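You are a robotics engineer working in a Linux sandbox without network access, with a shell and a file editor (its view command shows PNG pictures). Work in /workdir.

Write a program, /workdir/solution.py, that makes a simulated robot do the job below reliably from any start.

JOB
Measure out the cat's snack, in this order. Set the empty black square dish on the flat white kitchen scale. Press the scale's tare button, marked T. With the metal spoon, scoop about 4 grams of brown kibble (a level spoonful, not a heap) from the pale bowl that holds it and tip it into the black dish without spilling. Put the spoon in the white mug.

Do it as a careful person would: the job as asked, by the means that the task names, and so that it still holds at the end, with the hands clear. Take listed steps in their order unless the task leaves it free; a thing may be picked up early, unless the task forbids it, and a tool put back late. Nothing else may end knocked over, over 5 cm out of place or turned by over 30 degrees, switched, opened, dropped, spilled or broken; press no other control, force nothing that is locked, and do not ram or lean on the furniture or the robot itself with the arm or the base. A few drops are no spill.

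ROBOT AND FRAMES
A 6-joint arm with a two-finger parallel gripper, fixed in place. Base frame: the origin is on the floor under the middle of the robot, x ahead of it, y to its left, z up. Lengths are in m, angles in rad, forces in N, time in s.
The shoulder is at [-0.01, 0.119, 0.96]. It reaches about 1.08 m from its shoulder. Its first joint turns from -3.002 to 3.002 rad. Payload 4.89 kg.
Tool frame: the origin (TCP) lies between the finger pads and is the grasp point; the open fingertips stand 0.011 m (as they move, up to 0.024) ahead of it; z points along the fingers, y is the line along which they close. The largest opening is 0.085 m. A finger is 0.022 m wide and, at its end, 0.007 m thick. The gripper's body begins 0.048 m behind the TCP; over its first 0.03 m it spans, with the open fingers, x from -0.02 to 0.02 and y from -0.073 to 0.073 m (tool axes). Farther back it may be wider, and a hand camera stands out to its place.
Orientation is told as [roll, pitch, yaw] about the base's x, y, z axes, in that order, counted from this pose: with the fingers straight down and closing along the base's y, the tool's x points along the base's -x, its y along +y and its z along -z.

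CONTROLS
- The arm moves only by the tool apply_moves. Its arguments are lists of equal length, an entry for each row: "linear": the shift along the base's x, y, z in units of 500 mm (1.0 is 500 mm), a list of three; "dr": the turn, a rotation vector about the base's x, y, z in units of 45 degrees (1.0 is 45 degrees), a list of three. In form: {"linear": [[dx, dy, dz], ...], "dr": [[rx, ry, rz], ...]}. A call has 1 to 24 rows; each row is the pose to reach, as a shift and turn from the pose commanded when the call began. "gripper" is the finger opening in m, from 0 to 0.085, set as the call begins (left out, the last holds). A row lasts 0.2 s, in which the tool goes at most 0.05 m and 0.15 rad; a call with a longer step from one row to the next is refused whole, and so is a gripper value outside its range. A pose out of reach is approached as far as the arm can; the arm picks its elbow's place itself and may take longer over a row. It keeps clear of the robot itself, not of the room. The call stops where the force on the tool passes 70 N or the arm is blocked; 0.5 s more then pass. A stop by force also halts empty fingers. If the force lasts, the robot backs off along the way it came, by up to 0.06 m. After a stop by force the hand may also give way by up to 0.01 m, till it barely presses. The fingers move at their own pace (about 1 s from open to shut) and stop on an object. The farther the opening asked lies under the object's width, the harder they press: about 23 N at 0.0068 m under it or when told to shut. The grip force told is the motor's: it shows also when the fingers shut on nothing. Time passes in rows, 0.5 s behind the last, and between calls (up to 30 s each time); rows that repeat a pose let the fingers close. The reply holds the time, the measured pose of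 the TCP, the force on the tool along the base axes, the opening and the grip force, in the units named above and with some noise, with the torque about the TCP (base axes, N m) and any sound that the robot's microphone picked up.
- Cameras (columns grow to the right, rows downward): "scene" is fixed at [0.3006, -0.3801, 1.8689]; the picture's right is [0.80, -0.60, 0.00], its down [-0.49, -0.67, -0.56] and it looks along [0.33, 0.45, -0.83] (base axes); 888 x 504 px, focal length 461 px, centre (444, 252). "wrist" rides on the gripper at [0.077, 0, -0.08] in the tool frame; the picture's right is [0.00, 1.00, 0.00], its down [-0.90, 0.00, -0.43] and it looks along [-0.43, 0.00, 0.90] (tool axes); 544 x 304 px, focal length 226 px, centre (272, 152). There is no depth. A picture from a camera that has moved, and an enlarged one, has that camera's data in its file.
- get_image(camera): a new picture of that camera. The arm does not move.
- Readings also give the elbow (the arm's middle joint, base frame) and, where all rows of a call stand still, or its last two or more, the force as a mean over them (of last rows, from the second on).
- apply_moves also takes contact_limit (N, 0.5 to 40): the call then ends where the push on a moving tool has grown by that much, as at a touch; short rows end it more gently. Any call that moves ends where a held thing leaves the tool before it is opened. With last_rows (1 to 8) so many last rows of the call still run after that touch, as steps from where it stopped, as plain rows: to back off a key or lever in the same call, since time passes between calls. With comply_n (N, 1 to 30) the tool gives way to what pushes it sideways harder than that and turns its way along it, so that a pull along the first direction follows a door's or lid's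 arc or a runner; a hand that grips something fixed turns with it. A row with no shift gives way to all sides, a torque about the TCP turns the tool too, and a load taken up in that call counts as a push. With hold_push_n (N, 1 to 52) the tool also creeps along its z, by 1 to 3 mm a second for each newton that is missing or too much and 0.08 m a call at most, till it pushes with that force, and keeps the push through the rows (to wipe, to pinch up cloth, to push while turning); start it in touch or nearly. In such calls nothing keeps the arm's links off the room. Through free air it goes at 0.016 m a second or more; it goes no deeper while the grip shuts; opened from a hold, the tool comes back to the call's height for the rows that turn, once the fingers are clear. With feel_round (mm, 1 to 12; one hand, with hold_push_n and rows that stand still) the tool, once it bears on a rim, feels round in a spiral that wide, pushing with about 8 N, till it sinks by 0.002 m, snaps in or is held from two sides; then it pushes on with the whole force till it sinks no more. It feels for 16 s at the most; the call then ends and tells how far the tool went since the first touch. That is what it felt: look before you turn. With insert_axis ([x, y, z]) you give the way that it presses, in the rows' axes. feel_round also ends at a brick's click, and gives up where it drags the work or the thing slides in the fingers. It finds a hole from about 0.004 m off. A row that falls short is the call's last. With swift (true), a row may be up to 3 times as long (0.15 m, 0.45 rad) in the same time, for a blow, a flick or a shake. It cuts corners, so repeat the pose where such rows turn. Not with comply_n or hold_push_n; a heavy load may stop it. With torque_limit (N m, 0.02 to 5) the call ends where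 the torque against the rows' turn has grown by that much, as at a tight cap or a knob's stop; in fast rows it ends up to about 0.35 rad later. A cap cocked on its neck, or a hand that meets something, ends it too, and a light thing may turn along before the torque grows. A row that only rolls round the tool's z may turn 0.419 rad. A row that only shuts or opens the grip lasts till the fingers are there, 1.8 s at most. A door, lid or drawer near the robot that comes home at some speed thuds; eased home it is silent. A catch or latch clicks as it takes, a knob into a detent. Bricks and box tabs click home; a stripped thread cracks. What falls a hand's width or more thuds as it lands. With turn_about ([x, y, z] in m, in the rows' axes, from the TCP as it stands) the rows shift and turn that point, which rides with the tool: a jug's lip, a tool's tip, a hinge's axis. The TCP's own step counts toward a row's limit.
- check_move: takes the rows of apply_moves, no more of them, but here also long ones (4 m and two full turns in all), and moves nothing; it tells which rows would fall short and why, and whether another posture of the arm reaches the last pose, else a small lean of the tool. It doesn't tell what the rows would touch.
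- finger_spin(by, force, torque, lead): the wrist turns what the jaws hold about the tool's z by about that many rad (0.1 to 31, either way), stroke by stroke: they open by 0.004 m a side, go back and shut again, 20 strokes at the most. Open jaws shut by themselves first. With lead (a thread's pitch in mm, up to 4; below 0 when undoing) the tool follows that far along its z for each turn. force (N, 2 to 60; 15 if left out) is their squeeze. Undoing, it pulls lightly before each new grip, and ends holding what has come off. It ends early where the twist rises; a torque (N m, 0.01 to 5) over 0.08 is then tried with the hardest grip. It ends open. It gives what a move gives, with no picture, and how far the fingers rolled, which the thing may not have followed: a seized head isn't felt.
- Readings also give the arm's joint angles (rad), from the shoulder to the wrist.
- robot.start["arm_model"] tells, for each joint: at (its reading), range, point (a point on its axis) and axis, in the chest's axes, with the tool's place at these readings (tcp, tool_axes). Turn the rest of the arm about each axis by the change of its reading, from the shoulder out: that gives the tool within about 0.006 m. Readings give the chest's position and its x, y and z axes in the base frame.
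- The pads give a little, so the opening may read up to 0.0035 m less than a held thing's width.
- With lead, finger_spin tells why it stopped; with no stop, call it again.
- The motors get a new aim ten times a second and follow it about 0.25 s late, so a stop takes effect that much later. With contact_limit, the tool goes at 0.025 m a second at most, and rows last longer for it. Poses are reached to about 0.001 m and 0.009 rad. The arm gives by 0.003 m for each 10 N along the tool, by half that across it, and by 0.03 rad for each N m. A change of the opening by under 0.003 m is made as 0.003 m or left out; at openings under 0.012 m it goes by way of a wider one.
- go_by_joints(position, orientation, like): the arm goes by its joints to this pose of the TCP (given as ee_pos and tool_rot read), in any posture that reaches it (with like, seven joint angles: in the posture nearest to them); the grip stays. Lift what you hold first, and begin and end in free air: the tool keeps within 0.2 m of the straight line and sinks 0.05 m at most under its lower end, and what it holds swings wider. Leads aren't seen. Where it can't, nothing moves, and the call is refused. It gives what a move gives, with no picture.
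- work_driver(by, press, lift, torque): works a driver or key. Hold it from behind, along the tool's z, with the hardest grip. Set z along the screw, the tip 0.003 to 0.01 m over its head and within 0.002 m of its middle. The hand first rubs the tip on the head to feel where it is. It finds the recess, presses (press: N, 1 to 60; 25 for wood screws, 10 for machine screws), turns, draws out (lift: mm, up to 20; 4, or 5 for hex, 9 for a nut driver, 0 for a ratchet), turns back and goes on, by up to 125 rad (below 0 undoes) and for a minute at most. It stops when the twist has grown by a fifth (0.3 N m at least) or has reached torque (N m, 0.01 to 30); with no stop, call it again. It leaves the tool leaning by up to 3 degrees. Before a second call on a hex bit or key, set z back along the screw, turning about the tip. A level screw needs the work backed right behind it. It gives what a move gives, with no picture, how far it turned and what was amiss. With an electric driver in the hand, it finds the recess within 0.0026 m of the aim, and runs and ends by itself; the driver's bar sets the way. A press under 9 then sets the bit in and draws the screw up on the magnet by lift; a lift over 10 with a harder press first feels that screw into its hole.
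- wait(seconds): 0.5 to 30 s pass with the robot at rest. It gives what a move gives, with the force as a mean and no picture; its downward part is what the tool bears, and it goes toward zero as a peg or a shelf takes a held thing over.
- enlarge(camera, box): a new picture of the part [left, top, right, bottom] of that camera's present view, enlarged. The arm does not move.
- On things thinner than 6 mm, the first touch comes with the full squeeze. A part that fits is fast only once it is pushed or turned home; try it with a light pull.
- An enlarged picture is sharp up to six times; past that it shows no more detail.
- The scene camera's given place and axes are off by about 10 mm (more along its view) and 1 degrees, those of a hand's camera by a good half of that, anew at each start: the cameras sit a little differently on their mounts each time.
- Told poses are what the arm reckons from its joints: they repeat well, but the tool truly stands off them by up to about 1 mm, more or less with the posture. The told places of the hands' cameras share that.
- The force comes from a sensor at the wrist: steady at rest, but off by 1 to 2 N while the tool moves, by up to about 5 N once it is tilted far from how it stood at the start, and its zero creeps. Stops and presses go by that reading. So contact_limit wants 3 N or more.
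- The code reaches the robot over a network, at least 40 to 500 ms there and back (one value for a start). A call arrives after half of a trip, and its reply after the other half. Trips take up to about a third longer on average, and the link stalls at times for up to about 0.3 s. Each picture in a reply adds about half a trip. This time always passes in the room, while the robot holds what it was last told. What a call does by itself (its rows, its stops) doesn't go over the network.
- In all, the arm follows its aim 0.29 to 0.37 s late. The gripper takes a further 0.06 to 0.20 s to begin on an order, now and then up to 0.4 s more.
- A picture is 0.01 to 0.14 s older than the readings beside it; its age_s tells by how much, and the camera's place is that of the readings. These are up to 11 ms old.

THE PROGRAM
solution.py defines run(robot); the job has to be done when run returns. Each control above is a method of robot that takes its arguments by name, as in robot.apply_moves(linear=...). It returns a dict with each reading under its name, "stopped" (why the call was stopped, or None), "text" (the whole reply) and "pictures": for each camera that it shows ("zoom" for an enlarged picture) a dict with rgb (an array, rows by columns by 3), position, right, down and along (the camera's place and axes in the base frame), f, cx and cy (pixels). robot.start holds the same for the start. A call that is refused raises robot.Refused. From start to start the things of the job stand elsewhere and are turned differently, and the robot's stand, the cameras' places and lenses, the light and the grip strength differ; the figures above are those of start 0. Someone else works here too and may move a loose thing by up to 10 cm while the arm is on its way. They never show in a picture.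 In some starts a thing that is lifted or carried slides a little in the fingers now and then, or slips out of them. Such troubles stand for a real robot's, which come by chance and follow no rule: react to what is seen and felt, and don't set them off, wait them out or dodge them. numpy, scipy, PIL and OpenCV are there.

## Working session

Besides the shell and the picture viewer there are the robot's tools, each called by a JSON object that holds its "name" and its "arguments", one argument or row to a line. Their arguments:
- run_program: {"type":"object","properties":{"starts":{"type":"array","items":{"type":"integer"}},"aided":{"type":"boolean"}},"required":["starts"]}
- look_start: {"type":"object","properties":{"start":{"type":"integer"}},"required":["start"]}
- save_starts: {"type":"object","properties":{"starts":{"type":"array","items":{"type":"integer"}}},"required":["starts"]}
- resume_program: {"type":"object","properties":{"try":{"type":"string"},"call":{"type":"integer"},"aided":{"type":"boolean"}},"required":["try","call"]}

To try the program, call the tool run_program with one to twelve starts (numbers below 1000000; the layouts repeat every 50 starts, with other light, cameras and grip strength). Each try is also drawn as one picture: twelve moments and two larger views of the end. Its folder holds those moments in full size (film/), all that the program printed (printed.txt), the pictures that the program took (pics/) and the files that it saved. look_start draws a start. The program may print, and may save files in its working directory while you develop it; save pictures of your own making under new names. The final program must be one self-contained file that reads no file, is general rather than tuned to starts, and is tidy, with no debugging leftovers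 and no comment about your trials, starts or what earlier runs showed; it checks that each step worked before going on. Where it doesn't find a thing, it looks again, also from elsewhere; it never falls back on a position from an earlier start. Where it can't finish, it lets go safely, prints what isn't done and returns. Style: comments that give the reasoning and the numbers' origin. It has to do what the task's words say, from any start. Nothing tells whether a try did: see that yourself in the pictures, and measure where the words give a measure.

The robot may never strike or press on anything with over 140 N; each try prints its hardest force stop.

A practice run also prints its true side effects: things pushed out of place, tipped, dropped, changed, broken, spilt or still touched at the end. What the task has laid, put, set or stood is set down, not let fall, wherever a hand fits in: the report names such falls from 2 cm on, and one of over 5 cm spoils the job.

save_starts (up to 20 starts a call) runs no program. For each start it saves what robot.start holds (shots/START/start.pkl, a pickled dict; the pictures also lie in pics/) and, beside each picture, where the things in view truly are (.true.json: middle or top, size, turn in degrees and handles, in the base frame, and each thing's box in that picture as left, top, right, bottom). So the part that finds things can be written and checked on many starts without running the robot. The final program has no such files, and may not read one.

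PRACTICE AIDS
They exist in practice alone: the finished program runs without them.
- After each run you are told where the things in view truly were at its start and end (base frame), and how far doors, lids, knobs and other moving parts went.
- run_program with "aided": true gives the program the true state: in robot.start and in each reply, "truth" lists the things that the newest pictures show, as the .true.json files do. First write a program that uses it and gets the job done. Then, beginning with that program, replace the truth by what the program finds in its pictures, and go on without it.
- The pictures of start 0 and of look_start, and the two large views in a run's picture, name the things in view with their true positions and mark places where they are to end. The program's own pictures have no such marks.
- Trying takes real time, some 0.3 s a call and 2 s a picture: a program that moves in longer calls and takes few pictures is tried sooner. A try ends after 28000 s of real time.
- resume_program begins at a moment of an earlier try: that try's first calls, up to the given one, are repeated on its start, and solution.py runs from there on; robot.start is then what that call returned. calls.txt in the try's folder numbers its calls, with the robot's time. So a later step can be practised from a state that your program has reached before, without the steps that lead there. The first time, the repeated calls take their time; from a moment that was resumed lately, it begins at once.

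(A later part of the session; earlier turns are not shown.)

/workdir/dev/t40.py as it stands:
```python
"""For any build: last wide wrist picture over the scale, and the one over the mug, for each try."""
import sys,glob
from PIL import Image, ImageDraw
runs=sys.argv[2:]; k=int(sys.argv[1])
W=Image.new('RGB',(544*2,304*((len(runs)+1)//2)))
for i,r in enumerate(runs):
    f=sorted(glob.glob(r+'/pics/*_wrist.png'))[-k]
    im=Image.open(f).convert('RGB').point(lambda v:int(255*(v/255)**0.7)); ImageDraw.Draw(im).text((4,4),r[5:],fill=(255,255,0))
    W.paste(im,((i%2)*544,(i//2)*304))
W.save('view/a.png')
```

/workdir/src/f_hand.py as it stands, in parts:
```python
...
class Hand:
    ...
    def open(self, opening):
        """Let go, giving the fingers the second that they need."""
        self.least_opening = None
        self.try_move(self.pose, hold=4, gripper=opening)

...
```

{"name": "run_program", "arguments": {
  "starts": [2001,2055,2109,2163,2217,2271,2325,2379,2433,2487,2541,2595]
}}

```text
start 2001: the program ran to its end; ended at 249 s after 146 calls; force stops 0; side effects: none; picture: runs/051_start2001/film.png
truly, at the start (base frame, m): feeder dish middle [0.524, -0.095, 0.932], turned 81.0 degrees; kitchen scale pan top [0.618, -0.31, 0.928], turned -90.0 degrees; kitchen scale tare button middle [0.514, -0.365, 0.929], slid to -0.0 (shut 0.0, open 0.002); dessert spoon middle [0.529, 0.371, 0.914], turned 33.0 degrees; cat bowl middle [0.593, 0.082, 0.932], turned -85.0 degrees; mug middle [0.766, 0.274, 0.96], turned -120.0 degrees
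truly, at the end (base frame, m): feeder dish middle [0.619, -0.31, 0.95], turned 90.0 degrees; kitchen scale pan top [0.618, -0.31, 0.928], turned -90.0 degrees; kitchen scale tare button middle [0.514, -0.365, 0.929], slid to -0.0 (shut 0.0, open 0.002); cat bowl middle [0.593, 0.082, 0.932], turned -84.0 degrees; mug middle [0.766, 0.274, 0.96], turned -120.0 degrees; kitchen scale middle [0.6, -0.31, 0.919], turned -90.0 degrees; microwave door middle [0.748, -0.409, 1.046], turned to 0.0 degrees (shut 0.0, open 100.0); frother lid middle [0.735, -0.15, 1.098], turned -110.0 degrees; match box middle [0.82, -0.29, 1.184], turned -10.0 degrees; frothing jug middle [0.743, -0.128, 1.022], turned -110.0 degrees; milk frother start button middle [0.677, -0.129, 0.941], slid to -0.0 (shut 0.0, open 0.002); chocolate gift box middle [0.61, -0.54, 0.942], turned -94.0 degrees; milk frother middle [0.735, -0.15, 0.939], turned -110.0 degrees; microwave timer dial middle [0.72, -0.638, 1.004], turned to 0.0 degrees (shut 0.0, open 300.0); microwave turntable middle [0.901, -0.417, 0.958], turned to 0.0 degrees (shut 0.0, open 90.0)
truly, parts that move: kitchen scale tare button slides from 0 (shut) to 2 (open) mm: -0 at the start, -0 to 1.4 on the way, -0 at the end; kettle lid turns from 0 (shut) to 82 (open) degrees: -0 at the start, -0 to -0 on the way, -0 at the end; kettle switch turns from 0 (shut) to 14 (open) degrees: 0 at the start, 0 to 0 on the way, 0 at the end; milk frother start button slides from 0 (shut) to 2 (open) mm: -0 at the start, -0 to -0 on the way, -0 at the end; microwave door turns from 0 (shut) to 100 (open) degrees: 0 at the start, 0 to 0 on the way, 0 at the end; microwave turntable turns from 0 (shut) to 90 (open) degrees: 0 at the start, 0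 to 0 on the way, 0 at the end; microwave timer dial turns from 0 (shut) to 300 (open) degrees: 0 at the start, 0 to 0 on the way, 0 at the end; dishwasher program dial turns from 0 (shut) to 240 (open) degrees: 0 at the start, 0 to 0 on the way, 0 at the end
Done: the scale shows 4 g, and the spoon is in the mug.

start 2055: the program ran to its end; ended at 194 s after 116 calls; force stops 0; side effects: none; picture: runs/051_start2055/film.png
truly, at the start (base frame, m): feeder dish middle [0.583, -0.023, 0.932], turned 99.0 degrees; kitchen scale pan top [0.618, -0.26, 0.928], turned -90.0 degrees; kitchen scale tare button middle [0.514, -0.315, 0.929], slid to -0.0 (shut 0.0, open 0.002); dessert spoon middle [0.51, 0.403, 0.914], turned -179.0 degrees; cat bowl middle [0.556, 0.148, 0.932], turned 130.0 degrees; mug middle [0.766, 0.324, 0.96], turned -120.0 degrees; kettle lid middle [0.818, 0.168, 1.125], turned to -0.0 degrees (shut 0.0, open 82.0); frother lid middle [0.735, -0.1, 1.098], turned -110.0 degrees; frothing jug middle [0.743, -0.078, 1.022], turned -110.0 degrees
truly, at the end (base frame, m): feeder dish middle [0.62, -0.261, 0.95], turned 90.0 degrees; kitchen scale pan top [0.618, -0.26, 0.928], turned -90.0 degrees; kitchen scale tare button middle [0.514, -0.315, 0.929], slid to -0.0 (shut 0.0, open 0.002); dessert spoon middle [0.794, 0.331, 0.992], turned 61.0 degrees; cat bowl middle [0.556, 0.148, 0.932], turned 130.0 degrees; mug middle [0.766, 0.324, 0.96], turned -120.0 degrees; kitchen scale middle [0.6, -0.26, 0.919], turned -90.0 degrees; microwave door middle [0.748, -0.359, 1.046], turned to 0.0 degrees (shut 0.0, open 100.0); frother lid middle [0.735, -0.1, 1.098], turned -110.0 degrees; match box middle [0.82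, -0.24, 1.184], turned -10.0 degrees; frothing jug middle [0.743, -0.078, 1.022], turned -110.0 degrees; milk frother start button middle [0.677, -0.079, 0.941], slid to -0.0 (shut 0.0, open 0.002); chocolate gift box middle [0.61, -0.49, 0.942], turned -94.0 degrees; milk frother middle [0.735, -0.1, 0.939], turned -110.0 degrees; microwave power dial middle [0.72, -0.589, 1.097], turned to 180.0 degrees (shut 0.0, open 180.0); microwave timer dial middle [0.72, -0.589, 1.004], turned to 0.0 degrees (shut 0.0, open 300.0)
truly, parts that move: kitchen scale tare button slides from 0 (shut) to 2 (open) mm: -0 at the start, -0 to 1.1 on the way, -0 at the end; kettle lid turns from 0 (shut) to 82 (open) degrees: -0 at the start, -0 to -0 on the way, -0 at the end; kettle switch turns from 0 (shut) to 14 (open) degrees: 0 at the start, 0 to 0 on the way, 0 at the end; milk frother start button slides from 0 (shut) to 2 (open) mm: -0 at the start, -0 to -0 on the way, -0 at the end; microwave door turns from 0 (shut) to 100 (open) degrees: 0 at the start, 0 to 0 on the way, 0 at the end; microwave power dial turns from 0 (shut) to 180 (open) degrees: 180 at the start, 180 to 180 on the way, 180 at the end; microwave timer dial turns from 0 (shut) to 300 (open) degrees: 0 at the start, 0 to 0 on the way, 0 at the end; microwave turntable turns from 0 (shut) to 90 (open) degrees: 0 at the start, 0 to 0 on the way, 0 at the end
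Done: the scale shows 4 g, and the spoon is in the mug.

start 2109: the program ran to its end; ended at 424 s after 245 calls; force stops 0; side effects: none; picture: runs/051_start2109/film.png
truly, at the start (base frame, m): feeder dish middle [0.558, -0.14, 0.932], turned -92.0 degrees; kitchen scale pan top [0.618, -0.31, 0.928], turned -90.0 degrees; kitchen scale tare button middle [0.514, -0.365, 0.929], slid to -0.0 (shut 0.0, open 0.002); dessert spoon middle [0.51, 0.424, 0.914], turned -179.0 degrees; cat bowl middle [0.532, 0.057, 0.932], turned 96.0 degrees; mug middle [0.766, 0.274, 0.96], turned -120.0 degrees; frother lid middle [0.735, -0.15, 1.098], turned -110.0 degrees
truly, at the end (base frame, m): feeder dish middle [0.619, -0.31, 0.95], turned -90.0 degrees; kitchen scale pan top [0.618, -0.31, 0.928], turned -90.0 degrees; kitchen scale tare button middle [0.514, -0.365, 0.929], slid to -0.0 (shut 0.0, open 0.002); dessert spoon middle [0.793, 0.28, 0.992], turned 60.0 degrees; cat bowl middle [0.532, 0.057, 0.932], turned 96.0 degrees; mug middle [0.766, 0.274, 0.96], turned -120.0 degrees; kitchen scale middle [0.6, -0.31, 0.919], turned -90.0 degrees; microwave door middle [0.748, -0.409, 1.046], turned to 0.0 degrees (shut 0.0, open 100.0); frother lid middle [0.735, -0.15, 1.098], turned -110.0 degrees; match box middle [0.82, -0.29, 1.184], turned -10.0 degrees; frothing jug middle [0.743, -0.128, 1.022], turned -110.0 degrees; milk frother start button middle [0.677, -0.129, 0.941], slid to -0.0 (shut 0.0, open 0.002); chocolate gift box middle [0.61, -0.54, 0.942], turned -94.0 degrees; milk frother middle [0.735, -0.15, 0.939], turned -110.0 degrees; microwave power dial middle [0.72, -0.639, 1.097], turned to 180.0 degrees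 (shut 0.0, open 180.0); microwave timer dial middle [0.72, -0.639, 1.004], turned to 0.0 degrees (shut 0.0, open 300.0)
truly, parts that move: kitchen scale tare button slides from 0 (shut) to 2 (open) mm: -0 at the start, -0 to 1.1 on the way, -0 at the end; kettle lid turns from 0 (shut) to 82 (open) degrees: -0 at the start, -0 to -0 on the way, -0 at the end; kettle switch turns from 0 (shut) to 14 (open) degrees: 0 at the start, 0 to 0 on the way, 0 at the end; milk frother start button slides from 0 (shut) to 2 (open) mm: -0 at the start, -0 to -0 on the way, -0 at the end; microwave door turns from 0 (shut) to 100 (open) degrees: 0 at the start, 0 to 0 on the way, 0 at the end; microwave power dial turns from 0 (shut) to 180 (open) degrees: 180 at the start, 180 to 180 on the way, 180 at the end; microwave timer dial turns from 0 (shut) to 300 (open) degrees: 0 at the start, 0 to 0 on the way, 0 at the end; microwave turntable turns from 0 (shut) to 90 (open) degrees: 0 at the start, 0 to 0 on the way, 0 at the end
Done: the scale shows 4 g, and the spoon is in the mug.

start 2163: the program ran to its end; ended at 328 s after 147 calls; force stops 0; side effects: none; picture: runs/051_start2163/film.png
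truly, at the start (base frame, m): feeder dish middle [0.556, -0.092, 0.932], turned -63.0 degrees; kitchen scale pan top [0.618, -0.31, 0.928], turned -90.0 degrees; kitchen scale tare button middle [0.514, -0.365, 0.929], slid to -0.0 (shut 0.0, open 0.002); dessert spoon middle [0.548, 0.337, 0.914], turned -4.0 degrees; cat bowl middle [0.556, 0.103, 0.932], turned 77.0 degrees; mug middle [0.766, 0.274, 0.96], turned -120.0 degrees
truly, at the end (base frame, m): feeder dish middle [0.619, -0.31, 0.95], turned -90.0 degrees; kitchen scale pan top [0.618, -0.31, 0.928], turned -90.0 degrees; kitchen scale tare button middle [0.514, -0.365, 0.929], slid to -0.0 (shut 0.0, open 0.002); dessert spoon middle [0.797, 0.286, 0.995], turned -5.0 degrees; cat bowl middle [0.556, 0.103, 0.932], turned 77.0 degrees; mug middle [0.766, 0.274, 0.96], turned -120.0 degrees; kitchen scale middle [0.6, -0.31, 0.919], turned -90.0 degrees; microwave door middle [0.748, -0.409, 1.046], turned to 0.0 degrees (shut 0.0, open 100.0); frother lid middle [0.735, -0.15, 1.098], turned -110.0 degrees; match box middle [0.82, -0.29, 1.184], turned -10.0 degrees; frothing jug middle [0.743, -0.128, 1.022], turned -110.0 degrees; milk frother start button middle [0.677, -0.129, 0.941], slid to -0.0 (shut 0.0, open 0.002); chocolate gift box middle [0.61, -0.54, 0.942], turned -94.0 degrees; milk frother middle [0.735, -0.15, 0.939], turned -110.0 degrees; microwave power dial middle [0.72, -0.639, 1.097], turned to 180.0 degrees (shut 0.0, open 180.0); microwave timer dial middle [0.72, -0.639, 1.004], turned to 0.0 degrees (shut 0.0, open 300.0)
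truly, parts that move: kitchen scale tare button slides from 0 (shut) to 2 (open) mm: -0 at the start, -0 to 1.6 on the way, -0 at the end; kettle lid turns from 0 (shut) to 82 (open) degrees: -0 at the start, -0 to -0 on the way, -0 at the end; kettle switch turns from 0 (shut) to 14 (open) degrees: 0 at the start, 0 to 0 on the way, 0 at the end; washing machine soap drawer slides from 0 (shut) to 200 (open) mm: 0 at the start, 0 to 0 on the way, 0 at the end; milk frother start button slides from 0 (shut) to 2 (open) mm: -0 at the start, -0 to -0 on the way, -0 at the end; microwave door turns from 0 (shut) to 100 (open) degrees: 0 at the start, 0 to 0 on the way, 0 at the end; microwave power dial turns from 0 (shut) to 180 (open) degrees: 180 at the start, 180 to 180 on the way, 180 at the end; washing machine power button slides from 0 (shut) to 2 (open) mm: -0 at the start, -0 to -0 on the way, -0 at the end
Done: the scale shows 4 g, and the spoon is in the mug.

start 2217: the program ran to its end; ended at 292 s after 157 calls; force stops 0; side effects: none; picture: runs/051_start2217/film.png
truly, at the start (base frame, m): feeder dish middle [0.53, 0.013, 0.932], turned 74.0 degrees; kitchen scale pan top [0.618, -0.31, 0.928], turned -90.0 degrees; kitchen scale tare button middle [0.514, -0.365, 0.929], slid to -0.0 (shut 0.0, open 0.002); dessert spoon middle [0.581, 0.406, 0.914], turned -60.0 degrees; cat bowl middle [0.57, 0.207, 0.932], turned -152.0 degrees; mug middle [0.766, 0.274, 0.96], turned -120.0 degrees; frother lid middle [0.735, -0.15, 1.098], turned -110.0 degrees
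truly, at the end (base frame, m): feeder dish middle [0.619, -0.31, 0.95], turned 90.0 degrees; kitchen scale pan top [0.618, -0.31, 0.928], turned -90.0 degrees; kitchen scale tare button middle [0.514, -0.365, 0.929], slid to -0.0 (shut 0.0, open 0.002); dessert spoon middle [0.796, 0.286, 0.995], turned 1.0 degrees; cat bowl middle [0.57, 0.207, 0.932], turned -152.0 degrees; mug middle [0.766, 0.274, 0.96], turned -120.0 degrees; kitchen scale middle [0.6, -0.31, 0.919], turned -90.0 degrees; microwave door middle [0.748, -0.409, 1.046], turned to 0.0 degrees (shut 0.0, open 100.0); frother lid middle [0.735, -0.15, 1.098], turned -110.0 degrees; match box middle [0.82, -0.29, 1.184], turned -10.0 degrees; frothing jug middle [0.743, -0.128, 1.022], turned -110.0 degrees; milk frother start button middle [0.677, -0.129, 0.941], slid to -0.0 (shut 0.0, open 0.002); chocolate gift box middle [0.61, -0.54, 0.942], turned -94.0 degrees; milk frother middle [0.735, -0.15, 0.939], turned -110.0 degrees; microwave power dial middle [0.72, -0.639, 1.097], turned to 180.0 degrees (shut 0.0, open 180.0); microwave timer dial middle [0.72, -0.639, 1.004], turned to 0.0 degrees (shut 0.0, open 300.0)
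truly, parts that move: kitchen scale tare button slides from 0 (shut) to 2 (open) mm: -0 at the start, -0 to 1.5 on the way, -0 at the end; kettle lid turns from 0 (shut) to 82 (open) degrees: -0 at the start, -0 to -0 on the way, -0 at the end; kettle switch turns from 0 (shut) to 14 (open) degrees: 0 at the start, 0 to 0 on the way, 0 at the end; milk frother start button slides from 0 (shut) to 2 (open) mm: -0 at the start, -0 to -0 on the way, -0 at the end; washing machine soap drawer slides from 0 (shut) to 200 (open) mm: 0 at the start, 0 to 0 on the way, 0 at the end; microwave door turns from 0 (shut) to 100 (open) degrees: 0 at the start, 0 to 0 on the way, 0 at the end; microwave power dial turns from 0 (shut) to 180 (open) degrees: 180 at the start, 180 to 180 on the way, 180 at the end; microwave timer dial turns from 0 (shut) to 300 (open) degrees: 0 at the start, 0 to 0 on the way, 0 at the end
Done: the scale shows 5 g, and the spoon is in the mug.

start 2271: the program ran to its end; ended at 292 s after 136 calls; force stops 0; side effects: none; picture: runs/051_start2271/film.png
truly, at the start (base frame, m): feeder dish middle [0.531, -0.085, 0.932], turned -93.0 degrees; kitchen scale pan top [0.618, -0.31, 0.928], turned -90.0 degrees; kitchen scale tare button middle [0.514, -0.365, 0.929], slid to -0.0 (shut 0.0, open 0.002); dessert spoon middle [0.554, 0.235, 0.914], turned 97.0 degrees; cat bowl middle [0.566, 0.094, 0.932], turned -130.0 degrees; mug middle [0.766, 0.274, 0.96], turned -120.0 degrees; kitchen scale middle [0.6, -0.31, 0.919], turned -90.0 degrees; microwave door middle [0.748, -0.409, 1.046], turned to 0.0 degrees (shut 0.0, open 100.0); chocolate gift box middle [0.61, -0.54, 0.942], turned -94.0 degrees; match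 box middle [0.82, -0.29, 1.184], turned -10.0 degrees; frother lid middle [0.735, -0.15, 1.098], turned -110.0 degrees; microwave power dial middle [0.72, -0.639, 1.097], turned to 180.0 degrees (shut 0.0, open 180.0)
truly, at the end (base frame, m): feeder dish middle [0.619, -0.311, 0.95], turned -90.0 degrees; kitchen scale pan top [0.618, -0.31, 0.928], turned -90.0 degrees; kitchen scale tare button middle [0.514, -0.365, 0.929], slid to -0.0 (shut 0.0, open 0.002); dessert spoon middle [0.796, 0.286, 0.995], turned 2.0 degrees; cat bowl middle [0.566, 0.093, 0.932], turned -130.0 degrees; mug middle [0.766, 0.274, 0.96], turned -120.0 degrees; kitchen scale middle [0.6, -0.31, 0.919], turned -90.0 degrees; microwave door middle [0.748, -0.409, 1.046], turned to 0.0 degrees (shut 0.0, open 100.0); frother lid middle [0.735, -0.15, 1.098], turned -110.0 degrees; match box middle [0.82, -0.29, 1.184], turned -10.0 degrees; frothing jug middle [0.743, -0.128, 1.022], turned -110.0 degrees; milk frother start button middle [0.677, -0.129, 0.941], slid to -0.0 (shut 0.0, open 0.002); chocolate gift box middle [0.61, -0.54, 0.942], turned -94.0 degrees; milk frother middle [0.735, -0.15, 0.939], turned -110.0 degrees; microwave power dial middle [0.72, -0.639, 1.097], turned to 180.0 degrees (shut 0.0, open 180.0); microwave timer dial middle [0.72, -0.639, 1.004], turned to 0.0 degrees (shut 0.0, open 300.0)
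truly, parts that move: kitchen scale tare button slides from 0 (shut) to 2 (open) mm: -0 at the start, -0 to 1.7 on the way, -0 at the end; microwave door turns from 0 (shut) to 100 (open) degrees: 0 at the start, 0 to 0 on the way, 0 at the end; microwave power dial turns from 0 (shut) to 180 (open) degrees: 180 at the start, 180 to 180 on the way, 180 at the end; kettle lid turns from 0 (shut) to 82 (open) degrees: -0 at the start, -0 to -0 on the way, -0 at the end; kettle switch turns from 0 (shut) to 14 (open) degrees: 0 at the start, 0 to 0 on the way, 0 at the end; milk frother start button slides from 0 (shut) to 2 (open) mm: -0 at the start, -0 to -0 on the way, -0 at the end; microwave turntable turns from 0 (shut) to 90 (open) degrees: 0 at the start, 0 to 0 on the way, 0 at the end; microwave timer dial turns from 0 (shut) to 300 (open) degrees: 0 at the start, 0 to 0 on the way, 0 at the end
Done: the scale shows 4 g, and the spoon is in the mug.

start 2325: the program ran to its end; ended at 328 s after 166 calls; force stops 0; side effects: none; picture: runs/051_start2325/film.png
truly, at the start (base frame, m): feeder dish middle [0.529, -0.095, 0.932], turned -63.0 degrees; kitchen scale pan top [0.618, -0.26, 0.928], turned -90.0 degrees; kitchen scale tare button middle [0.514, -0.315, 0.929], slid to -0.0 (shut 0.0, open 0.002); dessert spoon middle [0.618, 0.417, 0.914], turned -168.0 degrees; cat bowl middle [0.565, 0.162, 0.932], turned 129.0 degrees; mug middle [0.766, 0.324, 0.96], turned -120.0 degrees; frother lid middle [0.735, -0.1, 1.098], turned -110.0 degrees; kitchen scale middle [0.6, -0.26, 0.919], turned -90.0 degrees; match box middle [0.82, -0.24, 1.184], turned -10.0 degrees; microwave door middle [0.748, -0.359, 1.046],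 turned to 0.0 degrees (shut 0.0, open 100.0); frothing jug middle [0.743, -0.078, 1.022], turned -110.0 degrees; milk frother start button middle [0.677, -0.079, 0.941], slid to -0.0 (shut 0.0, open 0.002)
truly, at the end (base frame, m): feeder dish middle [0.619, -0.26, 0.95], turned -90.0 degrees; kitchen scale pan top [0.618, -0.26, 0.928], turned -90.0 degrees; kitchen scale tare button middle [0.514, -0.315, 0.929], slid to -0.0 (shut 0.0, open 0.002); dessert spoon middle [0.796, 0.336, 0.995], turned -4.0 degrees; cat bowl middle [0.565, 0.162, 0.932], turned 129.0 degrees; mug middle [0.766, 0.324, 0.96], turned -120.0 degrees; kitchen scale middle [0.6, -0.26, 0.919], turned -90.0 degrees; microwave door middle [0.748, -0.359, 1.046], turned to 0.0 degrees (shut 0.0, open 100.0); frother lid middle [0.735, -0.1, 1.098], turned -110.0 degrees; match box middle [0.82, -0.24, 1.184], turned -10.0 degrees; frothing jug middle [0.743, -0.078, 1.022], turned -110.0 degrees; milk frother start button middle [0.677, -0.079, 0.941], slid to -0.0 (shut 0.0, open 0.002); chocolate gift box middle [0.61, -0.49, 0.942], turned -94.0 degrees; milk frother middle [0.735, -0.1, 0.939], turned -110.0 degrees; microwave power dial middle [0.72, -0.588, 1.097], turned to 180.0 degrees (shut 0.0, open 180.0); microwave timer dial middle [0.72, -0.588, 1.004], turned to 0.0 degrees (shut 0.0, open 300.0)
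truly, parts that move: kitchen scale tare button slides from 0 (shut) to 2 (open) mm: -0 at the start, -0 to 1.6 on the way, -0 at the end; microwave door turns from 0 (shut) to 100 (open) degrees: 0 at the start, 0 to 0 on the way, 0 at the end; milk frother start button slides from 0 (shut) to 2 (open) mm: -0 at the start, -0 to -0 on the way, -0 at the end; kettle lid turns from 0 (shut) to 82 (open) degrees: -0 at the start, -0 to -0 on the way, -0 at the end; kettle switch turns from 0 (shut) to 14 (open) degrees: 0 at the start, 0 to 0 on the way, 0 at the end; dishwasher start button slides from 0 (shut) to 2 (open) mm: -0 at the start, -0 to -0 on the way, -0 at the end; washing machine soap drawer slides from 0 (shut) to 200 (open) mm: 0 at the start, 0 to 0 on the way, 0 at the end; microwave power dial turns from 0 (shut) to 180 (open) degrees: 180 at the start, 180 to 180 on the way, 180 at the end
Done: the scale shows 4 g, and the spoon is in the mug.

start 2379: the program ran to its end; ended at 297 s after 165 calls; force stops 0; side effects: none; picture: runs/051_start2379/film.png
truly, at the start (base frame, m): feeder dish middle [0.585, -0.03, 0.932], turned 166.0 degrees; kitchen scale pan top [0.668, -0.26, 0.928], turned -90.0 degrees; kitchen scale tare button middle [0.564, -0.315, 0.929], slid to -0.0 (shut 0.0, open 0.002); dessert spoon middle [0.598, 0.397, 0.914], turned -135.0 degrees; cat bowl middle [0.594, 0.133, 0.932], turned 153.0 degrees; mug middle [0.816, 0.324, 0.96], turned -120.0 degrees
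truly, at the end (base frame, m): feeder dish middle [0.669, -0.259, 0.95], turned -180.0 degrees; kitchen scale pan top [0.668, -0.26, 0.928], turned -90.0 degrees; kitchen scale tare button middle [0.564, -0.315, 0.929], slid to -0.0 (shut 0.0, open 0.002); dessert spoon middle [0.846, 0.336, 0.994], turned 2.0 degrees; cat bowl middle [0.594, 0.133, 0.932], turned 153.0 degrees; mug middle [0.816, 0.324, 0.96], turned -120.0 degrees; kitchen scale middle [0.65, -0.26, 0.919], turned -90.0 degrees; microwave door middle [0.798, -0.359, 1.046], turned to 0.0 degrees (shut 0.0, open 100.0); frother lid middle [0.785, -0.1, 1.098], turned -110.0 degrees; match box middle [0.87, -0.24, 1.184], turned -10.0 degrees; frothing jug middle [0.793, -0.078, 1.022], turned -110.0 degrees; milk frother start button middle [0.727, -0.079, 0.941], slid to -0.0 (shut 0.0, open 0.002); chocolate gift box middle [0.66, -0.49, 0.942], turned -94.0 degrees; milk frother middle [0.785, -0.1, 0.939], turned -110.0 degrees; microwave power dial middle [0.77, -0.588, 1.097], turned to 180.0 degrees (shut 0.0, open 180.0); microwave timer dial middle [0.77, -0.588, 1.004], turned to 0.0 degrees (shut 0.0, open 300.0)
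truly, parts that move: kitchen scale tare button slides from 0 (shut) to 2 (open) mm: -0 at the start, -0 to 1.6 on the way, -0 at the end; kettle lid turns from 0 (shut) to 82 (open) degrees: -0 at the start, -0 to -0 on the way, -0 at the end; dishwasher start button slides from 0 (shut) to 2 (open) mm: -0 at the start, -0 to -0 on the way, -0 at the end; milk frother start button slides from 0 (shut) to 2 (open) mm: -0 at the start, -0 to -0 on the way, -0 at the end; washing machine program dial turns from 0 (shut) to 315 (open) degrees: 0 at the start, 0 to 0 on the way, 0 at the end; microwave door turns from 0 (shut) to 100 (open) degrees: 0 at the start, 0 to 0 on the way, 0 at the end; microwave power dial turns from 0 (shut) to 180 (open) degrees: 180 at the start, 180 to 180 on the way, 180 at the end; microwave timer dial turns from 0 (shut) to 300 (open) degrees: 0 at the start, 0 to 0 on the way, 0 at the end
Looking again: the held thing slipped out.
Looking again: the spoon is not where it was.
Done: the scale shows 4 g, and the spoon is in the mug.

start 2433: the program ran to its end; ended at 271 s after 147 calls; force stops 0; side effects: none; picture: runs/051_start2433/film.png
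truly, at the start (base frame, m): feeder dish middle [0.519, 0.327, 0.932], turned -106.0 degrees; kitchen scale pan top [0.691, 0.253, 0.928], turned -45.0 degrees; kitchen scale tare button middle [0.657, 0.141, 0.929], slid to -0.0 (shut 0.0, open 0.002); dessert spoon middle [0.221, 0.672, 0.914], turned -151.0 degrees; cat bowl middle [0.393, 0.426, 0.932], turned 134.0 degrees; mug middle [0.383, 0.771, 0.96], turned -75.0 degrees
truly, at the end (base frame, m): feeder dish middle [0.692, 0.254, 0.95], turned -135.0 degrees; kitchen scale pan top [0.691, 0.253, 0.928], turned -45.0 degrees; kitchen scale tare button middle [0.657, 0.141, 0.929], slid to -0.0 (shut 0.0, open 0.002); dessert spoon middle [0.396, 0.801, 0.995], turned 47.0 degrees; cat bowl middle [0.393, 0.426, 0.932], turned 134.0 degrees; mug middle [0.383, 0.771, 0.96], turned -75.0 degrees; kitchen scale middle [0.679, 0.241, 0.919], turned -45.0 degrees; microwave door middle [0.853, 0.276, 1.046], turned to 0.0 degrees (shut 0.0, open 100.0); frother lid middle [0.661, 0.449, 1.098], turned -65.0 degrees; match box middle [0.82, 0.41, 1.184], turned 35.0 degrees; frothing jug middle [0.651, 0.47, 1.022], turned -65.0 degrees; milk frother start button middle [0.605, 0.423, 0.941], slid to -0.0 (shut 0.0, open 0.002); chocolate gift box middle [0.848, 0.085, 0.942], turned -49.0 degrees; milk frother middle [0.661, 0.449, 0.939], turned -65.0 degrees; microwave power dial middle [0.996, 0.094, 1.097], turned to 180.0 degrees (shut 0.0, open 180.0); microwave timer dial middle [0.996, 0.094, 1.004], turned to 0.0 degrees (shut 0.0, open 300.0)
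truly, parts that move: kitchen scale tare button slides from 0 (shut) to 2 (open) mm: -0 at the start, -0 to 1.3 on the way, -0 at the end; kettle lid turns from 0 (shut) to 82 (open) degrees: -0 at the start, -0 to -0 on the way, -0 at the end; milk frother start button slides from 0 (shut) to 2 (open) mm: -0 at the start, -0 to -0 on the way, -0 at the end; washing machine soap drawer slides from 0 (shut) to 200 (open) mm: 0 at the start, 0 to 0 on the way, 0 at the end; microwave door turns from 0 (shut) to 100 (open) degrees: 0 at the start, 0 to 0 on the way, 0 at the end; microwave power dial turns from 0 (shut) to 180 (open) degrees: 180 at the start, 180 to 180 on the way, 180 at the end; microwave turntable turns from 0 (shut) to 90 (open) degrees: 0 at the start, 0 to 0 on the way, 0 at the end; microwave timer dial turns from 0 (shut) to 300 (open) degrees: 0 at the start, 0 to 0 on the way, 0 at the end
Looking again: the spoon is not where it was.
Done: the scale shows 4 g, and the spoon is in the mug.

start 2487: the program ran to its end; ended at 271 s after 127 calls; force stops 0; side effects: none; picture: runs/051_start2487/film.png
truly, at the start (base frame, m): feeder dish middle [0.616, -0.025, 0.932], turned -17.0 degrees; kitchen scale pan top [0.668, -0.26, 0.928], turned -90.0 degrees; kitchen scale tare button middle [0.564, -0.315, 0.929], slid to -0.0 (shut 0.0, open 0.002); dessert spoon middle [0.601, 0.394, 0.914], turned -115.0 degrees; cat bowl middle [0.615, 0.222, 0.932], turned -158.0 degrees; mug middle [0.816, 0.324, 0.96], turned -120.0 degrees
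truly, at the end (base frame, m): feeder dish middle [0.668, -0.26, 0.95], turned 0.0 degrees; kitchen scale pan top [0.668, -0.26, 0.928], turned -90.0 degrees; kitchen scale tare button middle [0.564, -0.315, 0.929], slid to -0.0 (shut 0.0, open 0.002); dessert spoon middle [0.847, 0.336, 0.995], turned -4.0 degrees; cat bowl middle [0.615, 0.222, 0.932], turned -158.0 degrees; mug middle [0.816, 0.324, 0.96], turned -120.0 degrees; kitchen scale middle [0.65, -0.26, 0.919], turned -90.0 degrees; microwave door middle [0.798, -0.359, 1.046], turned to 0.0 degrees (shut 0.0, open 100.0); frother lid middle [0.785, -0.1, 1.098], turned -110.0 degrees; match box middle [0.87, -0.24, 1.184], turned -10.0 degrees; frothing jug middle [0.793, -0.078, 1.022], turned -110.0 degrees; milk frother start button middle [0.727, -0.079, 0.941], slid to -0.0 (shut 0.0, open 0.002); chocolate gift box middle [0.66, -0.49, 0.942], turned -94.0 degrees; milk frother middle [0.785, -0.1, 0.939], turned -110.0 degrees; microwave power dial middle [0.77, -0.588, 1.097], turned to 180.0 degrees (shut 0.0, open 180.0); microwave timer dial middle [0.77, -0.588, 1.004], turned to 0.0 degrees (shut 0.0, open 300.0)
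truly, parts that move: kitchen scale tare button slides from 0 (shut) to 2 (open) mm: -0 at the start, -0 to 1.2 on the way, -0 at the end; kettle lid turns from 0 (shut) to 82 (open) degrees: -0 at the start, -0 to -0 on the way, -0 at the end; dishwasher start button slides from 0 (shut) to 2 (open) mm: -0 at the start, -0 to -0 on the way, -0 at the end; milk frother start button slides from 0 (shut) to 2 (open) mm: -0 at the start, -0 to -0 on the way, -0 at the end; washing machine program dial turns from 0 (shut) to 315 (open) degrees: 0 at the start, 0 to 0 on the way, 0 at the end; microwave door turns from 0 (shut) to 100 (open) degrees: 0 at the start, 0 to 0 on the way, 0 at the end; microwave power dial turns from 0 (shut) to 180 (open) degrees: 180 at the start, 180 to 180 on the way, 180 at the end; microwave timer dial turns from 0 (shut) to 300 (open) degrees: 0 at the start, 0 to 0 on the way, 0 at the end
Done: the scale shows 4 g, and the spoon is in the mug.

start 2541: the program ran to its end; ended at 500 s after 255 calls; force stops 0; side effects: none; picture: runs/051_start2541/film.png
truly, at the start (base frame, m): feeder dish middle [0.638, -0.076, 0.932], turned 85.0 degrees; kitchen scale pan top [0.718, -0.26, 0.928], turned -90.0 degrees; dessert spoon middle [0.708, 0.396, 0.914], turned -23.0 degrees; cat bowl middle [0.649, 0.094, 0.932], turned -161.0 degrees; mug middle [0.866, 0.324, 0.96], turned -120.0 degrees
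truly, at the end (base frame, m): feeder dish middle [0.72, -0.261, 0.95], turned 90.0 degrees; kitchen scale pan top [0.718, -0.26, 0.928], turned -90.0 degrees; kitchen scale tare button middle [0.614, -0.315, 0.929], slid to -0.0 (shut 0.0, open 0.002); dessert spoon middle [0.896, 0.336, 0.995], turned 6.0 degrees; cat bowl middle [0.649, 0.094, 0.932], turned -161.0 degrees; mug middle [0.866, 0.324, 0.96], turned -120.0 degrees; kitchen scale middle [0.7, -0.26, 0.919], turned -90.0 degrees; microwave door middle [0.848, -0.359, 1.046], turned to 0.0 degrees (shut 0.0, open 100.0); frother lid middle [0.835, -0.1, 1.098], turned -110.0 degrees; match box middle [0.92, -0.24, 1.184], turned -10.0 degrees; frothing jug middle [0.843, -0.078, 1.022], turned -110.0 degrees; milk frother start button middle [0.777, -0.079, 0.941], slid to -0.0 (shut 0.0, open 0.002); chocolate gift box middle [0.71, -0.49, 0.942], turned -94.0 degrees; milk frother middle [0.835, -0.1, 0.939], turned -110.0 degrees; microwave power dial middle [0.82, -0.589, 1.097], turned to 180.0 degrees (shut 0.0, open 180.0); microwave timer dial middle [0.82, -0.589, 1.004], turned to 0.0 degrees (shut 0.0, open 300.0)
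truly, parts that move: kettle lid turns from 0 (shut) to 82 (open) degrees: -0 at the start, -0 to -0 on the way, -0 at the end; milk frother start button slides from 0 (shut) to 2 (open) mm: -0 at the start, -0 to -0 on the way, -0 at the end; washing machine program dial turns from 0 (shut) to 315 (open) degrees: 0 at the start, 0 to 0 on the way, 0 at the end; kitchen scale tare button slides from 0 (shut) to 2 (open) mm: -0 at the start, -0 to 1.6 on the way, -0 at the end; microwave door turns from 0 (shut) to 100 (open) degrees: 0 at the start, 0 to 0 on the way, 0 at the end; microwave power dial turns from 0 (shut) to 180 (open) degrees: 180 at the start, 180 to 180 on the way, 180 at the end; microwave turntable turns from 0 (shut) to 90 (open) degrees: 0 at the start, 0 to 0 on the way, 0 at the end; microwave timer dial turns from 0 (shut) to 300 (open) degrees: 0 at the start, 0 to 0 on the way, 0 at the end
Looking again: the dish is not where it was.
Done: the scale shows 4 g, and the spoon is in the mug.

start 2595: the program ran to its end; ended at 325 s after 182 calls; force stops 0; side effects: none; picture: runs/051_start2595/film.png
truly, at the start (base frame, m): feeder dish middle [0.628, -0.087, 0.932], turned -138.0 degrees; kitchen scale pan top [0.718, -0.26, 0.928], turned -90.0 degrees; kitchen scale tare button middle [0.614, -0.315, 0.929], slid to -0.0 (shut 0.0, open 0.002); dessert spoon middle [0.638, 0.409, 0.914], turned 173.0 degrees; cat bowl middle [0.669, 0.21, 0.932], turned -23.0 degrees; mug middle [0.866, 0.324, 0.96], turned -120.0 degrees
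truly, at the end (base frame, m): feeder dish middle [0.719, -0.26, 0.95], turned -90.0 degrees; kitchen scale pan top [0.718, -0.26, 0.928], turned -90.0 degrees; kitchen scale tare button middle [0.614, -0.315, 0.929], slid to -0.0 (shut 0.0, open 0.002); cat bowl middle [0.669, 0.21, 0.932], turned -23.0 degrees; kitchen scale middle [0.7, -0.26, 0.919], turned -90.0 degrees; microwave door middle [0.848, -0.359, 1.046], turned to 0.0 degrees (shut 0.0, open 100.0); frother lid middle [0.835, -0.1, 1.098], turned -110.0 degrees; match box middle [0.92, -0.24, 1.184], turned -10.0 degrees; frothing jug middle [0.843, -0.078, 1.022], turned -110.0 degrees; milk frother start button middle [0.777, -0.079, 0.941], slid to -0.0 (shut 0.0, open 0.002); chocolate gift box middle [0.71, -0.49, 0.942], turned -94.0 degrees; milk frother middle [0.835, -0.1, 0.939], turned -110.0 degrees; microwave timer dial middle [0.82, -0.589, 1.004], turned to 0.0 degrees (shut 0.0, open 300.0); popcorn bag middle [1.03, -0.397, 1.212]; microwave turntable middle [1.001, -0.368, 0.958], turned to 0.0 degrees (shut 0.0, open 90.0); bagel middle [0.93, -0.585, 1.186]
truly, parts that move: kitchen scale tare button slides from 0 (shut) to 2 (open) mm: -0 at the start, -0 to 1.7 on the way, -0 at the end; kettle lid turns from 0 (shut) to 82 (open) degrees: -0 at the start, -0 to -0 on the way, -0 at the end; milk frother start button slides from 0 (shut) to 2 (open) mm: -0 at the start, -0 to -0 on the way, -0 at the end; washing machine program dial turns from 0 (shut) to 315 (open) degrees: 0 at the start, 0 to 0 on the way, 0 at the end; microwave door turns from 0 (shut) to 100 (open) degrees: 0 at the start, 0 to 0 on the way, 0 at the end; microwave timer dial turns from 0 (shut) to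 300 (open) degrees: 0 at the start, 0 to 0 on the way, 0 at the end; microwave turntable turns from 0 (shut) to 90 (open) degrees: 0 at the start, 0 to 0 on the way, 0 at the end; washing machine soap drawer slides from 0 (shut) to 200 (open) mm: 0 at the start, 0 to 0 on the way, 0 at the end
Looking again: the dish is not where it was.
Done: the scale shows 4 g, and the spoon is in the mug.
```

```bash
cd /workdir && cmp solution.py dev/solution_051.py && echo same && python dev/t40.py 1 runs/051_* && cp view/a.png view/b.png && python dev/t40.py 3 runs/051_*
```

```text
same
```

View /workdir/view/b.png

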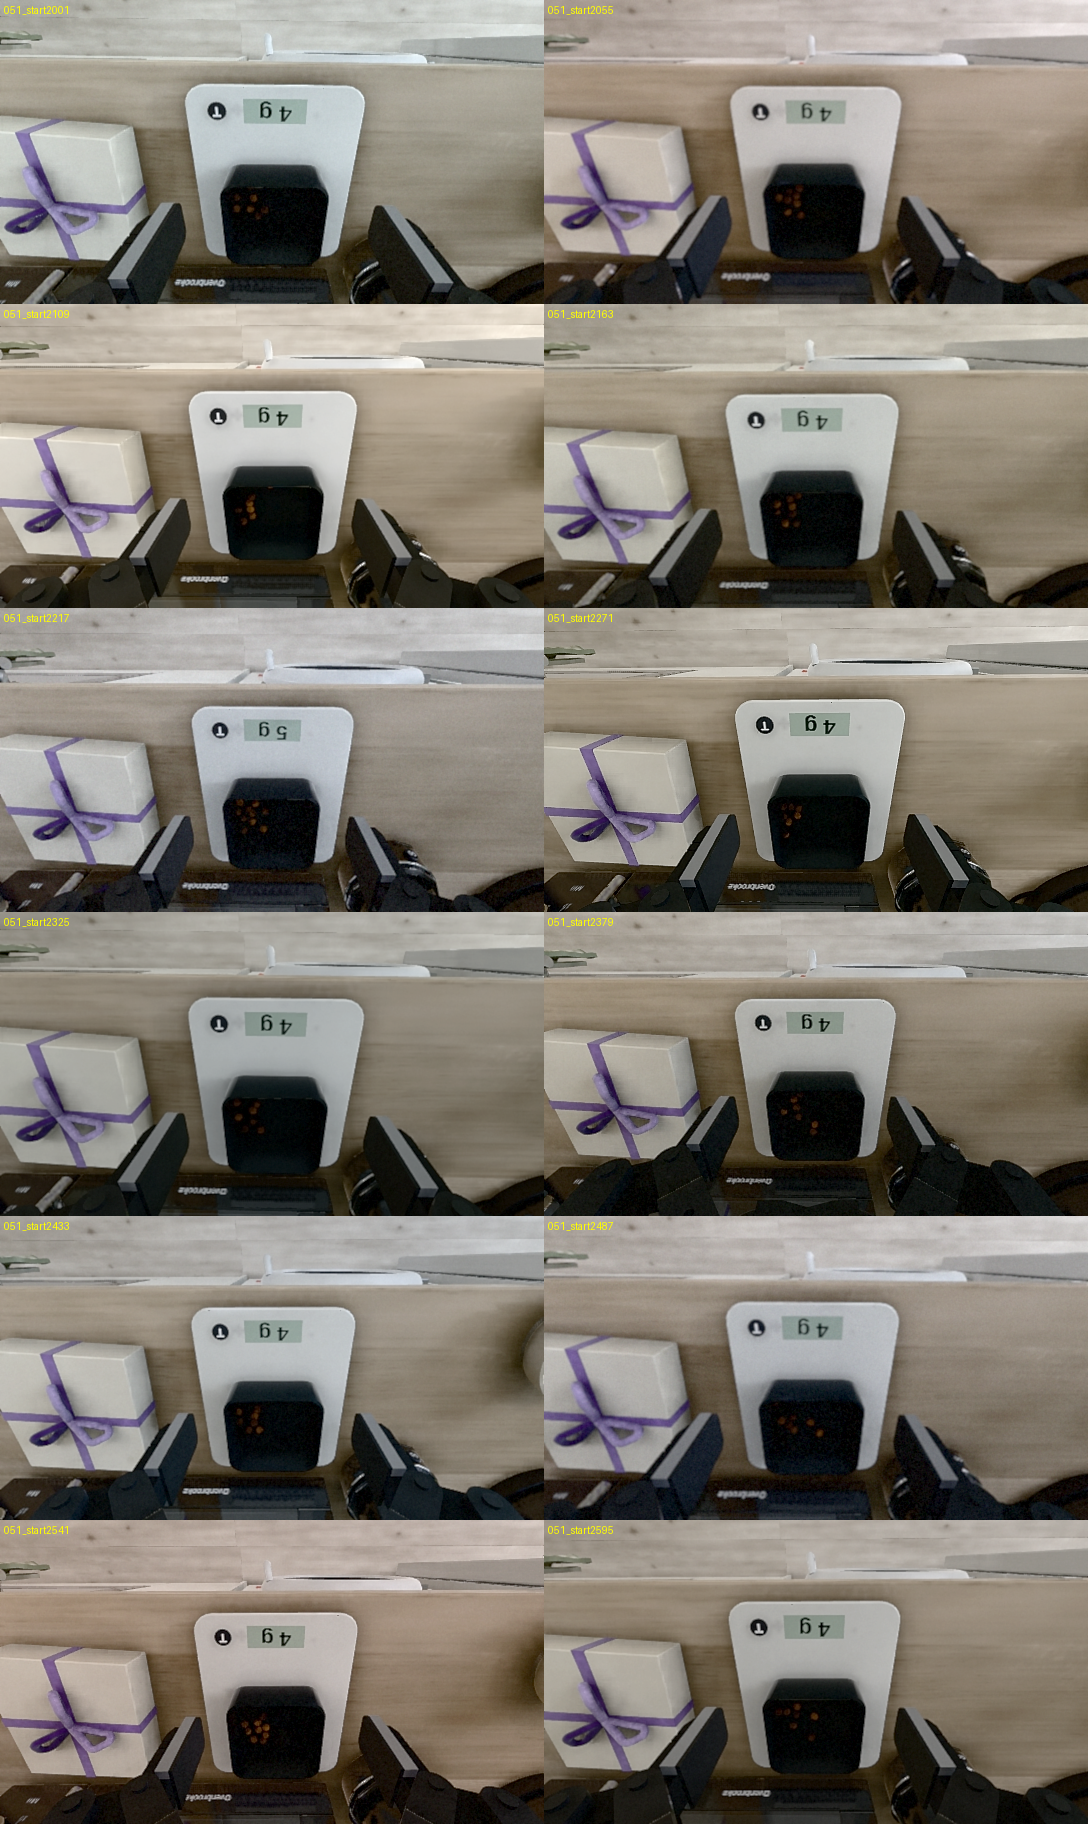

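View /workdir/view/a.png

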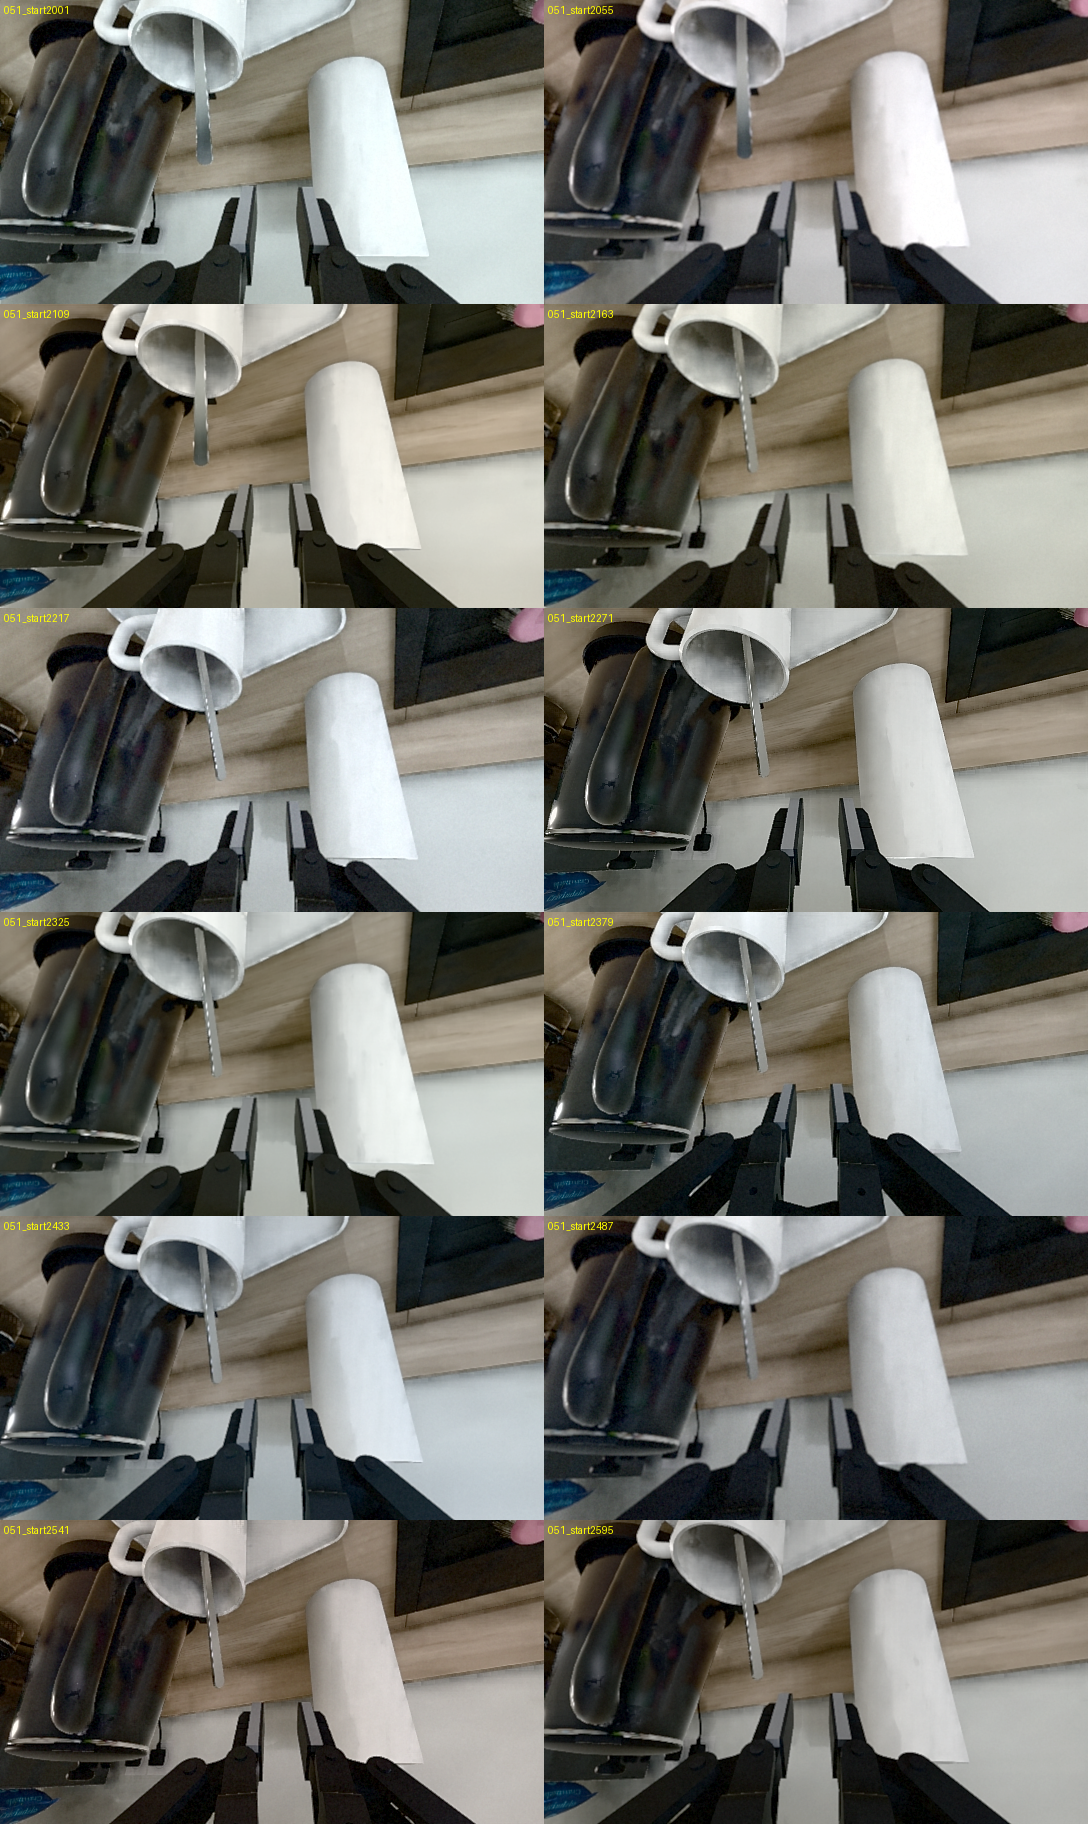

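```bash
cd /workdir && ls runs/051_start2379/film && python - <<'E'
import glob,json
import numpy as np
from PIL import Image, ImageDraw
runs=sorted(glob.glob('runs/051_*'))
W=Image.new('RGB',(544*3,304*4))
for i,r in enumerate(runs):
    fs=sorted(glob.glob(r+'/pics/*_wrist.png'))
    im=Image.open(fs[-5]).convert('RGB').point(lambda v:int(255*(v/255)**0.7))
    ImageDraw.Draw(im).text((4,4),r[5:]+' '+fs[-5][-13:],fill=(255,255,0))
    W.paste(im,((i%3)*544,(i//3)*304))
W.save('view/a.png')
E
sed -n 20,100p runs/051_start2379/calls.txt | tr '\n' ';'
```

```text
00_0s.png
01_19s.png
02_44s.png
03_60s.png
04_77s.png
05_98s.png
06_125s.png
07_151s.png
08_180s.png
09_215s.png
10_254s.png
11_297s.png
20 28.2 s apply_moves;21 28.3 s get_image;22 35.6 s apply_moves;23 35.7 s get_image;24 38.5 s apply_moves;25 38.7 s get_image;26 43.5 s apply_moves;27 43.7 s get_image;28 46.3 s apply_moves;29 48.9 s apply_moves;30 50.5 s apply_moves;31 54.1 s apply_moves;32 54.2 s get_image;33 58.3 s apply_moves;34 60.5 s apply_moves;35 61.9 s apply_moves;36 66.2 s apply_moves;37 66.4 s get_image;38 68.6 s apply_moves;39 68.7 s get_image;40 71.3 s apply_moves;41 72.6 s apply_moves;42 72.8 s get_image;43 75.9 s apply_moves;44 77.2 s apply_moves;45 79.4 s apply_moves;46 79.6 s get_image;47 79.8 s enlarge;48 83.5 s apply_moves;49 83.6 s get_image;50 86.9 s apply_moves;51 87.0 s get_image;52 89.9 s apply_moves;53 90.0 s get_image;54 92.3 s apply_moves;55 97.7 s apply_moves;56 101.9 s apply_moves;57 102.0 s get_image;58 103.3 s apply_moves;59 105.2 s apply_moves;60 107.2 s apply_moves;61 107.3 s enlarge;62 108.6 s apply_moves;63 109.6 s apply_moves;64 112.0 s apply_moves;65 114.4 s apply_moves;66 115.8 s apply_moves;67 121.0 s apply_moves;68 121.1 s get_image;69 125.0 s apply_moves;70 125.1 s get_image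;71 128.4 s apply_moves;72 128.5 s get_image;73 131.4 s apply_moves;74 131.5 s get_image;75 133.6 s apply_moves;76 133.7 s get_image;77 135.9 s apply_moves;78 136.1 s get_image;79 140.3 s apply_moves;80 140.4 s get_image;81 142.7 s apply_moves;82 147.1 s apply_moves;83 151.5 s apply_moves;84 151.6 s get_image;85 153.5 s apply_moves;86 154.8 s apply_moves;87 160.0 s apply_moves;88 160.2 s get_image;89 164.1 s apply_moves;90 164.2 s get_image;91 167.5 s apply_moves;92 167.6 s get_image;93 170.5 s apply_moves;94 170.6 s get_image;95 172.6 s apply_moves;96 172.8 s get_image;97 175.0 s apply_moves;98 175.1 s get_image;99 179.4 s apply_moves;100 179.5 s get_image;
```

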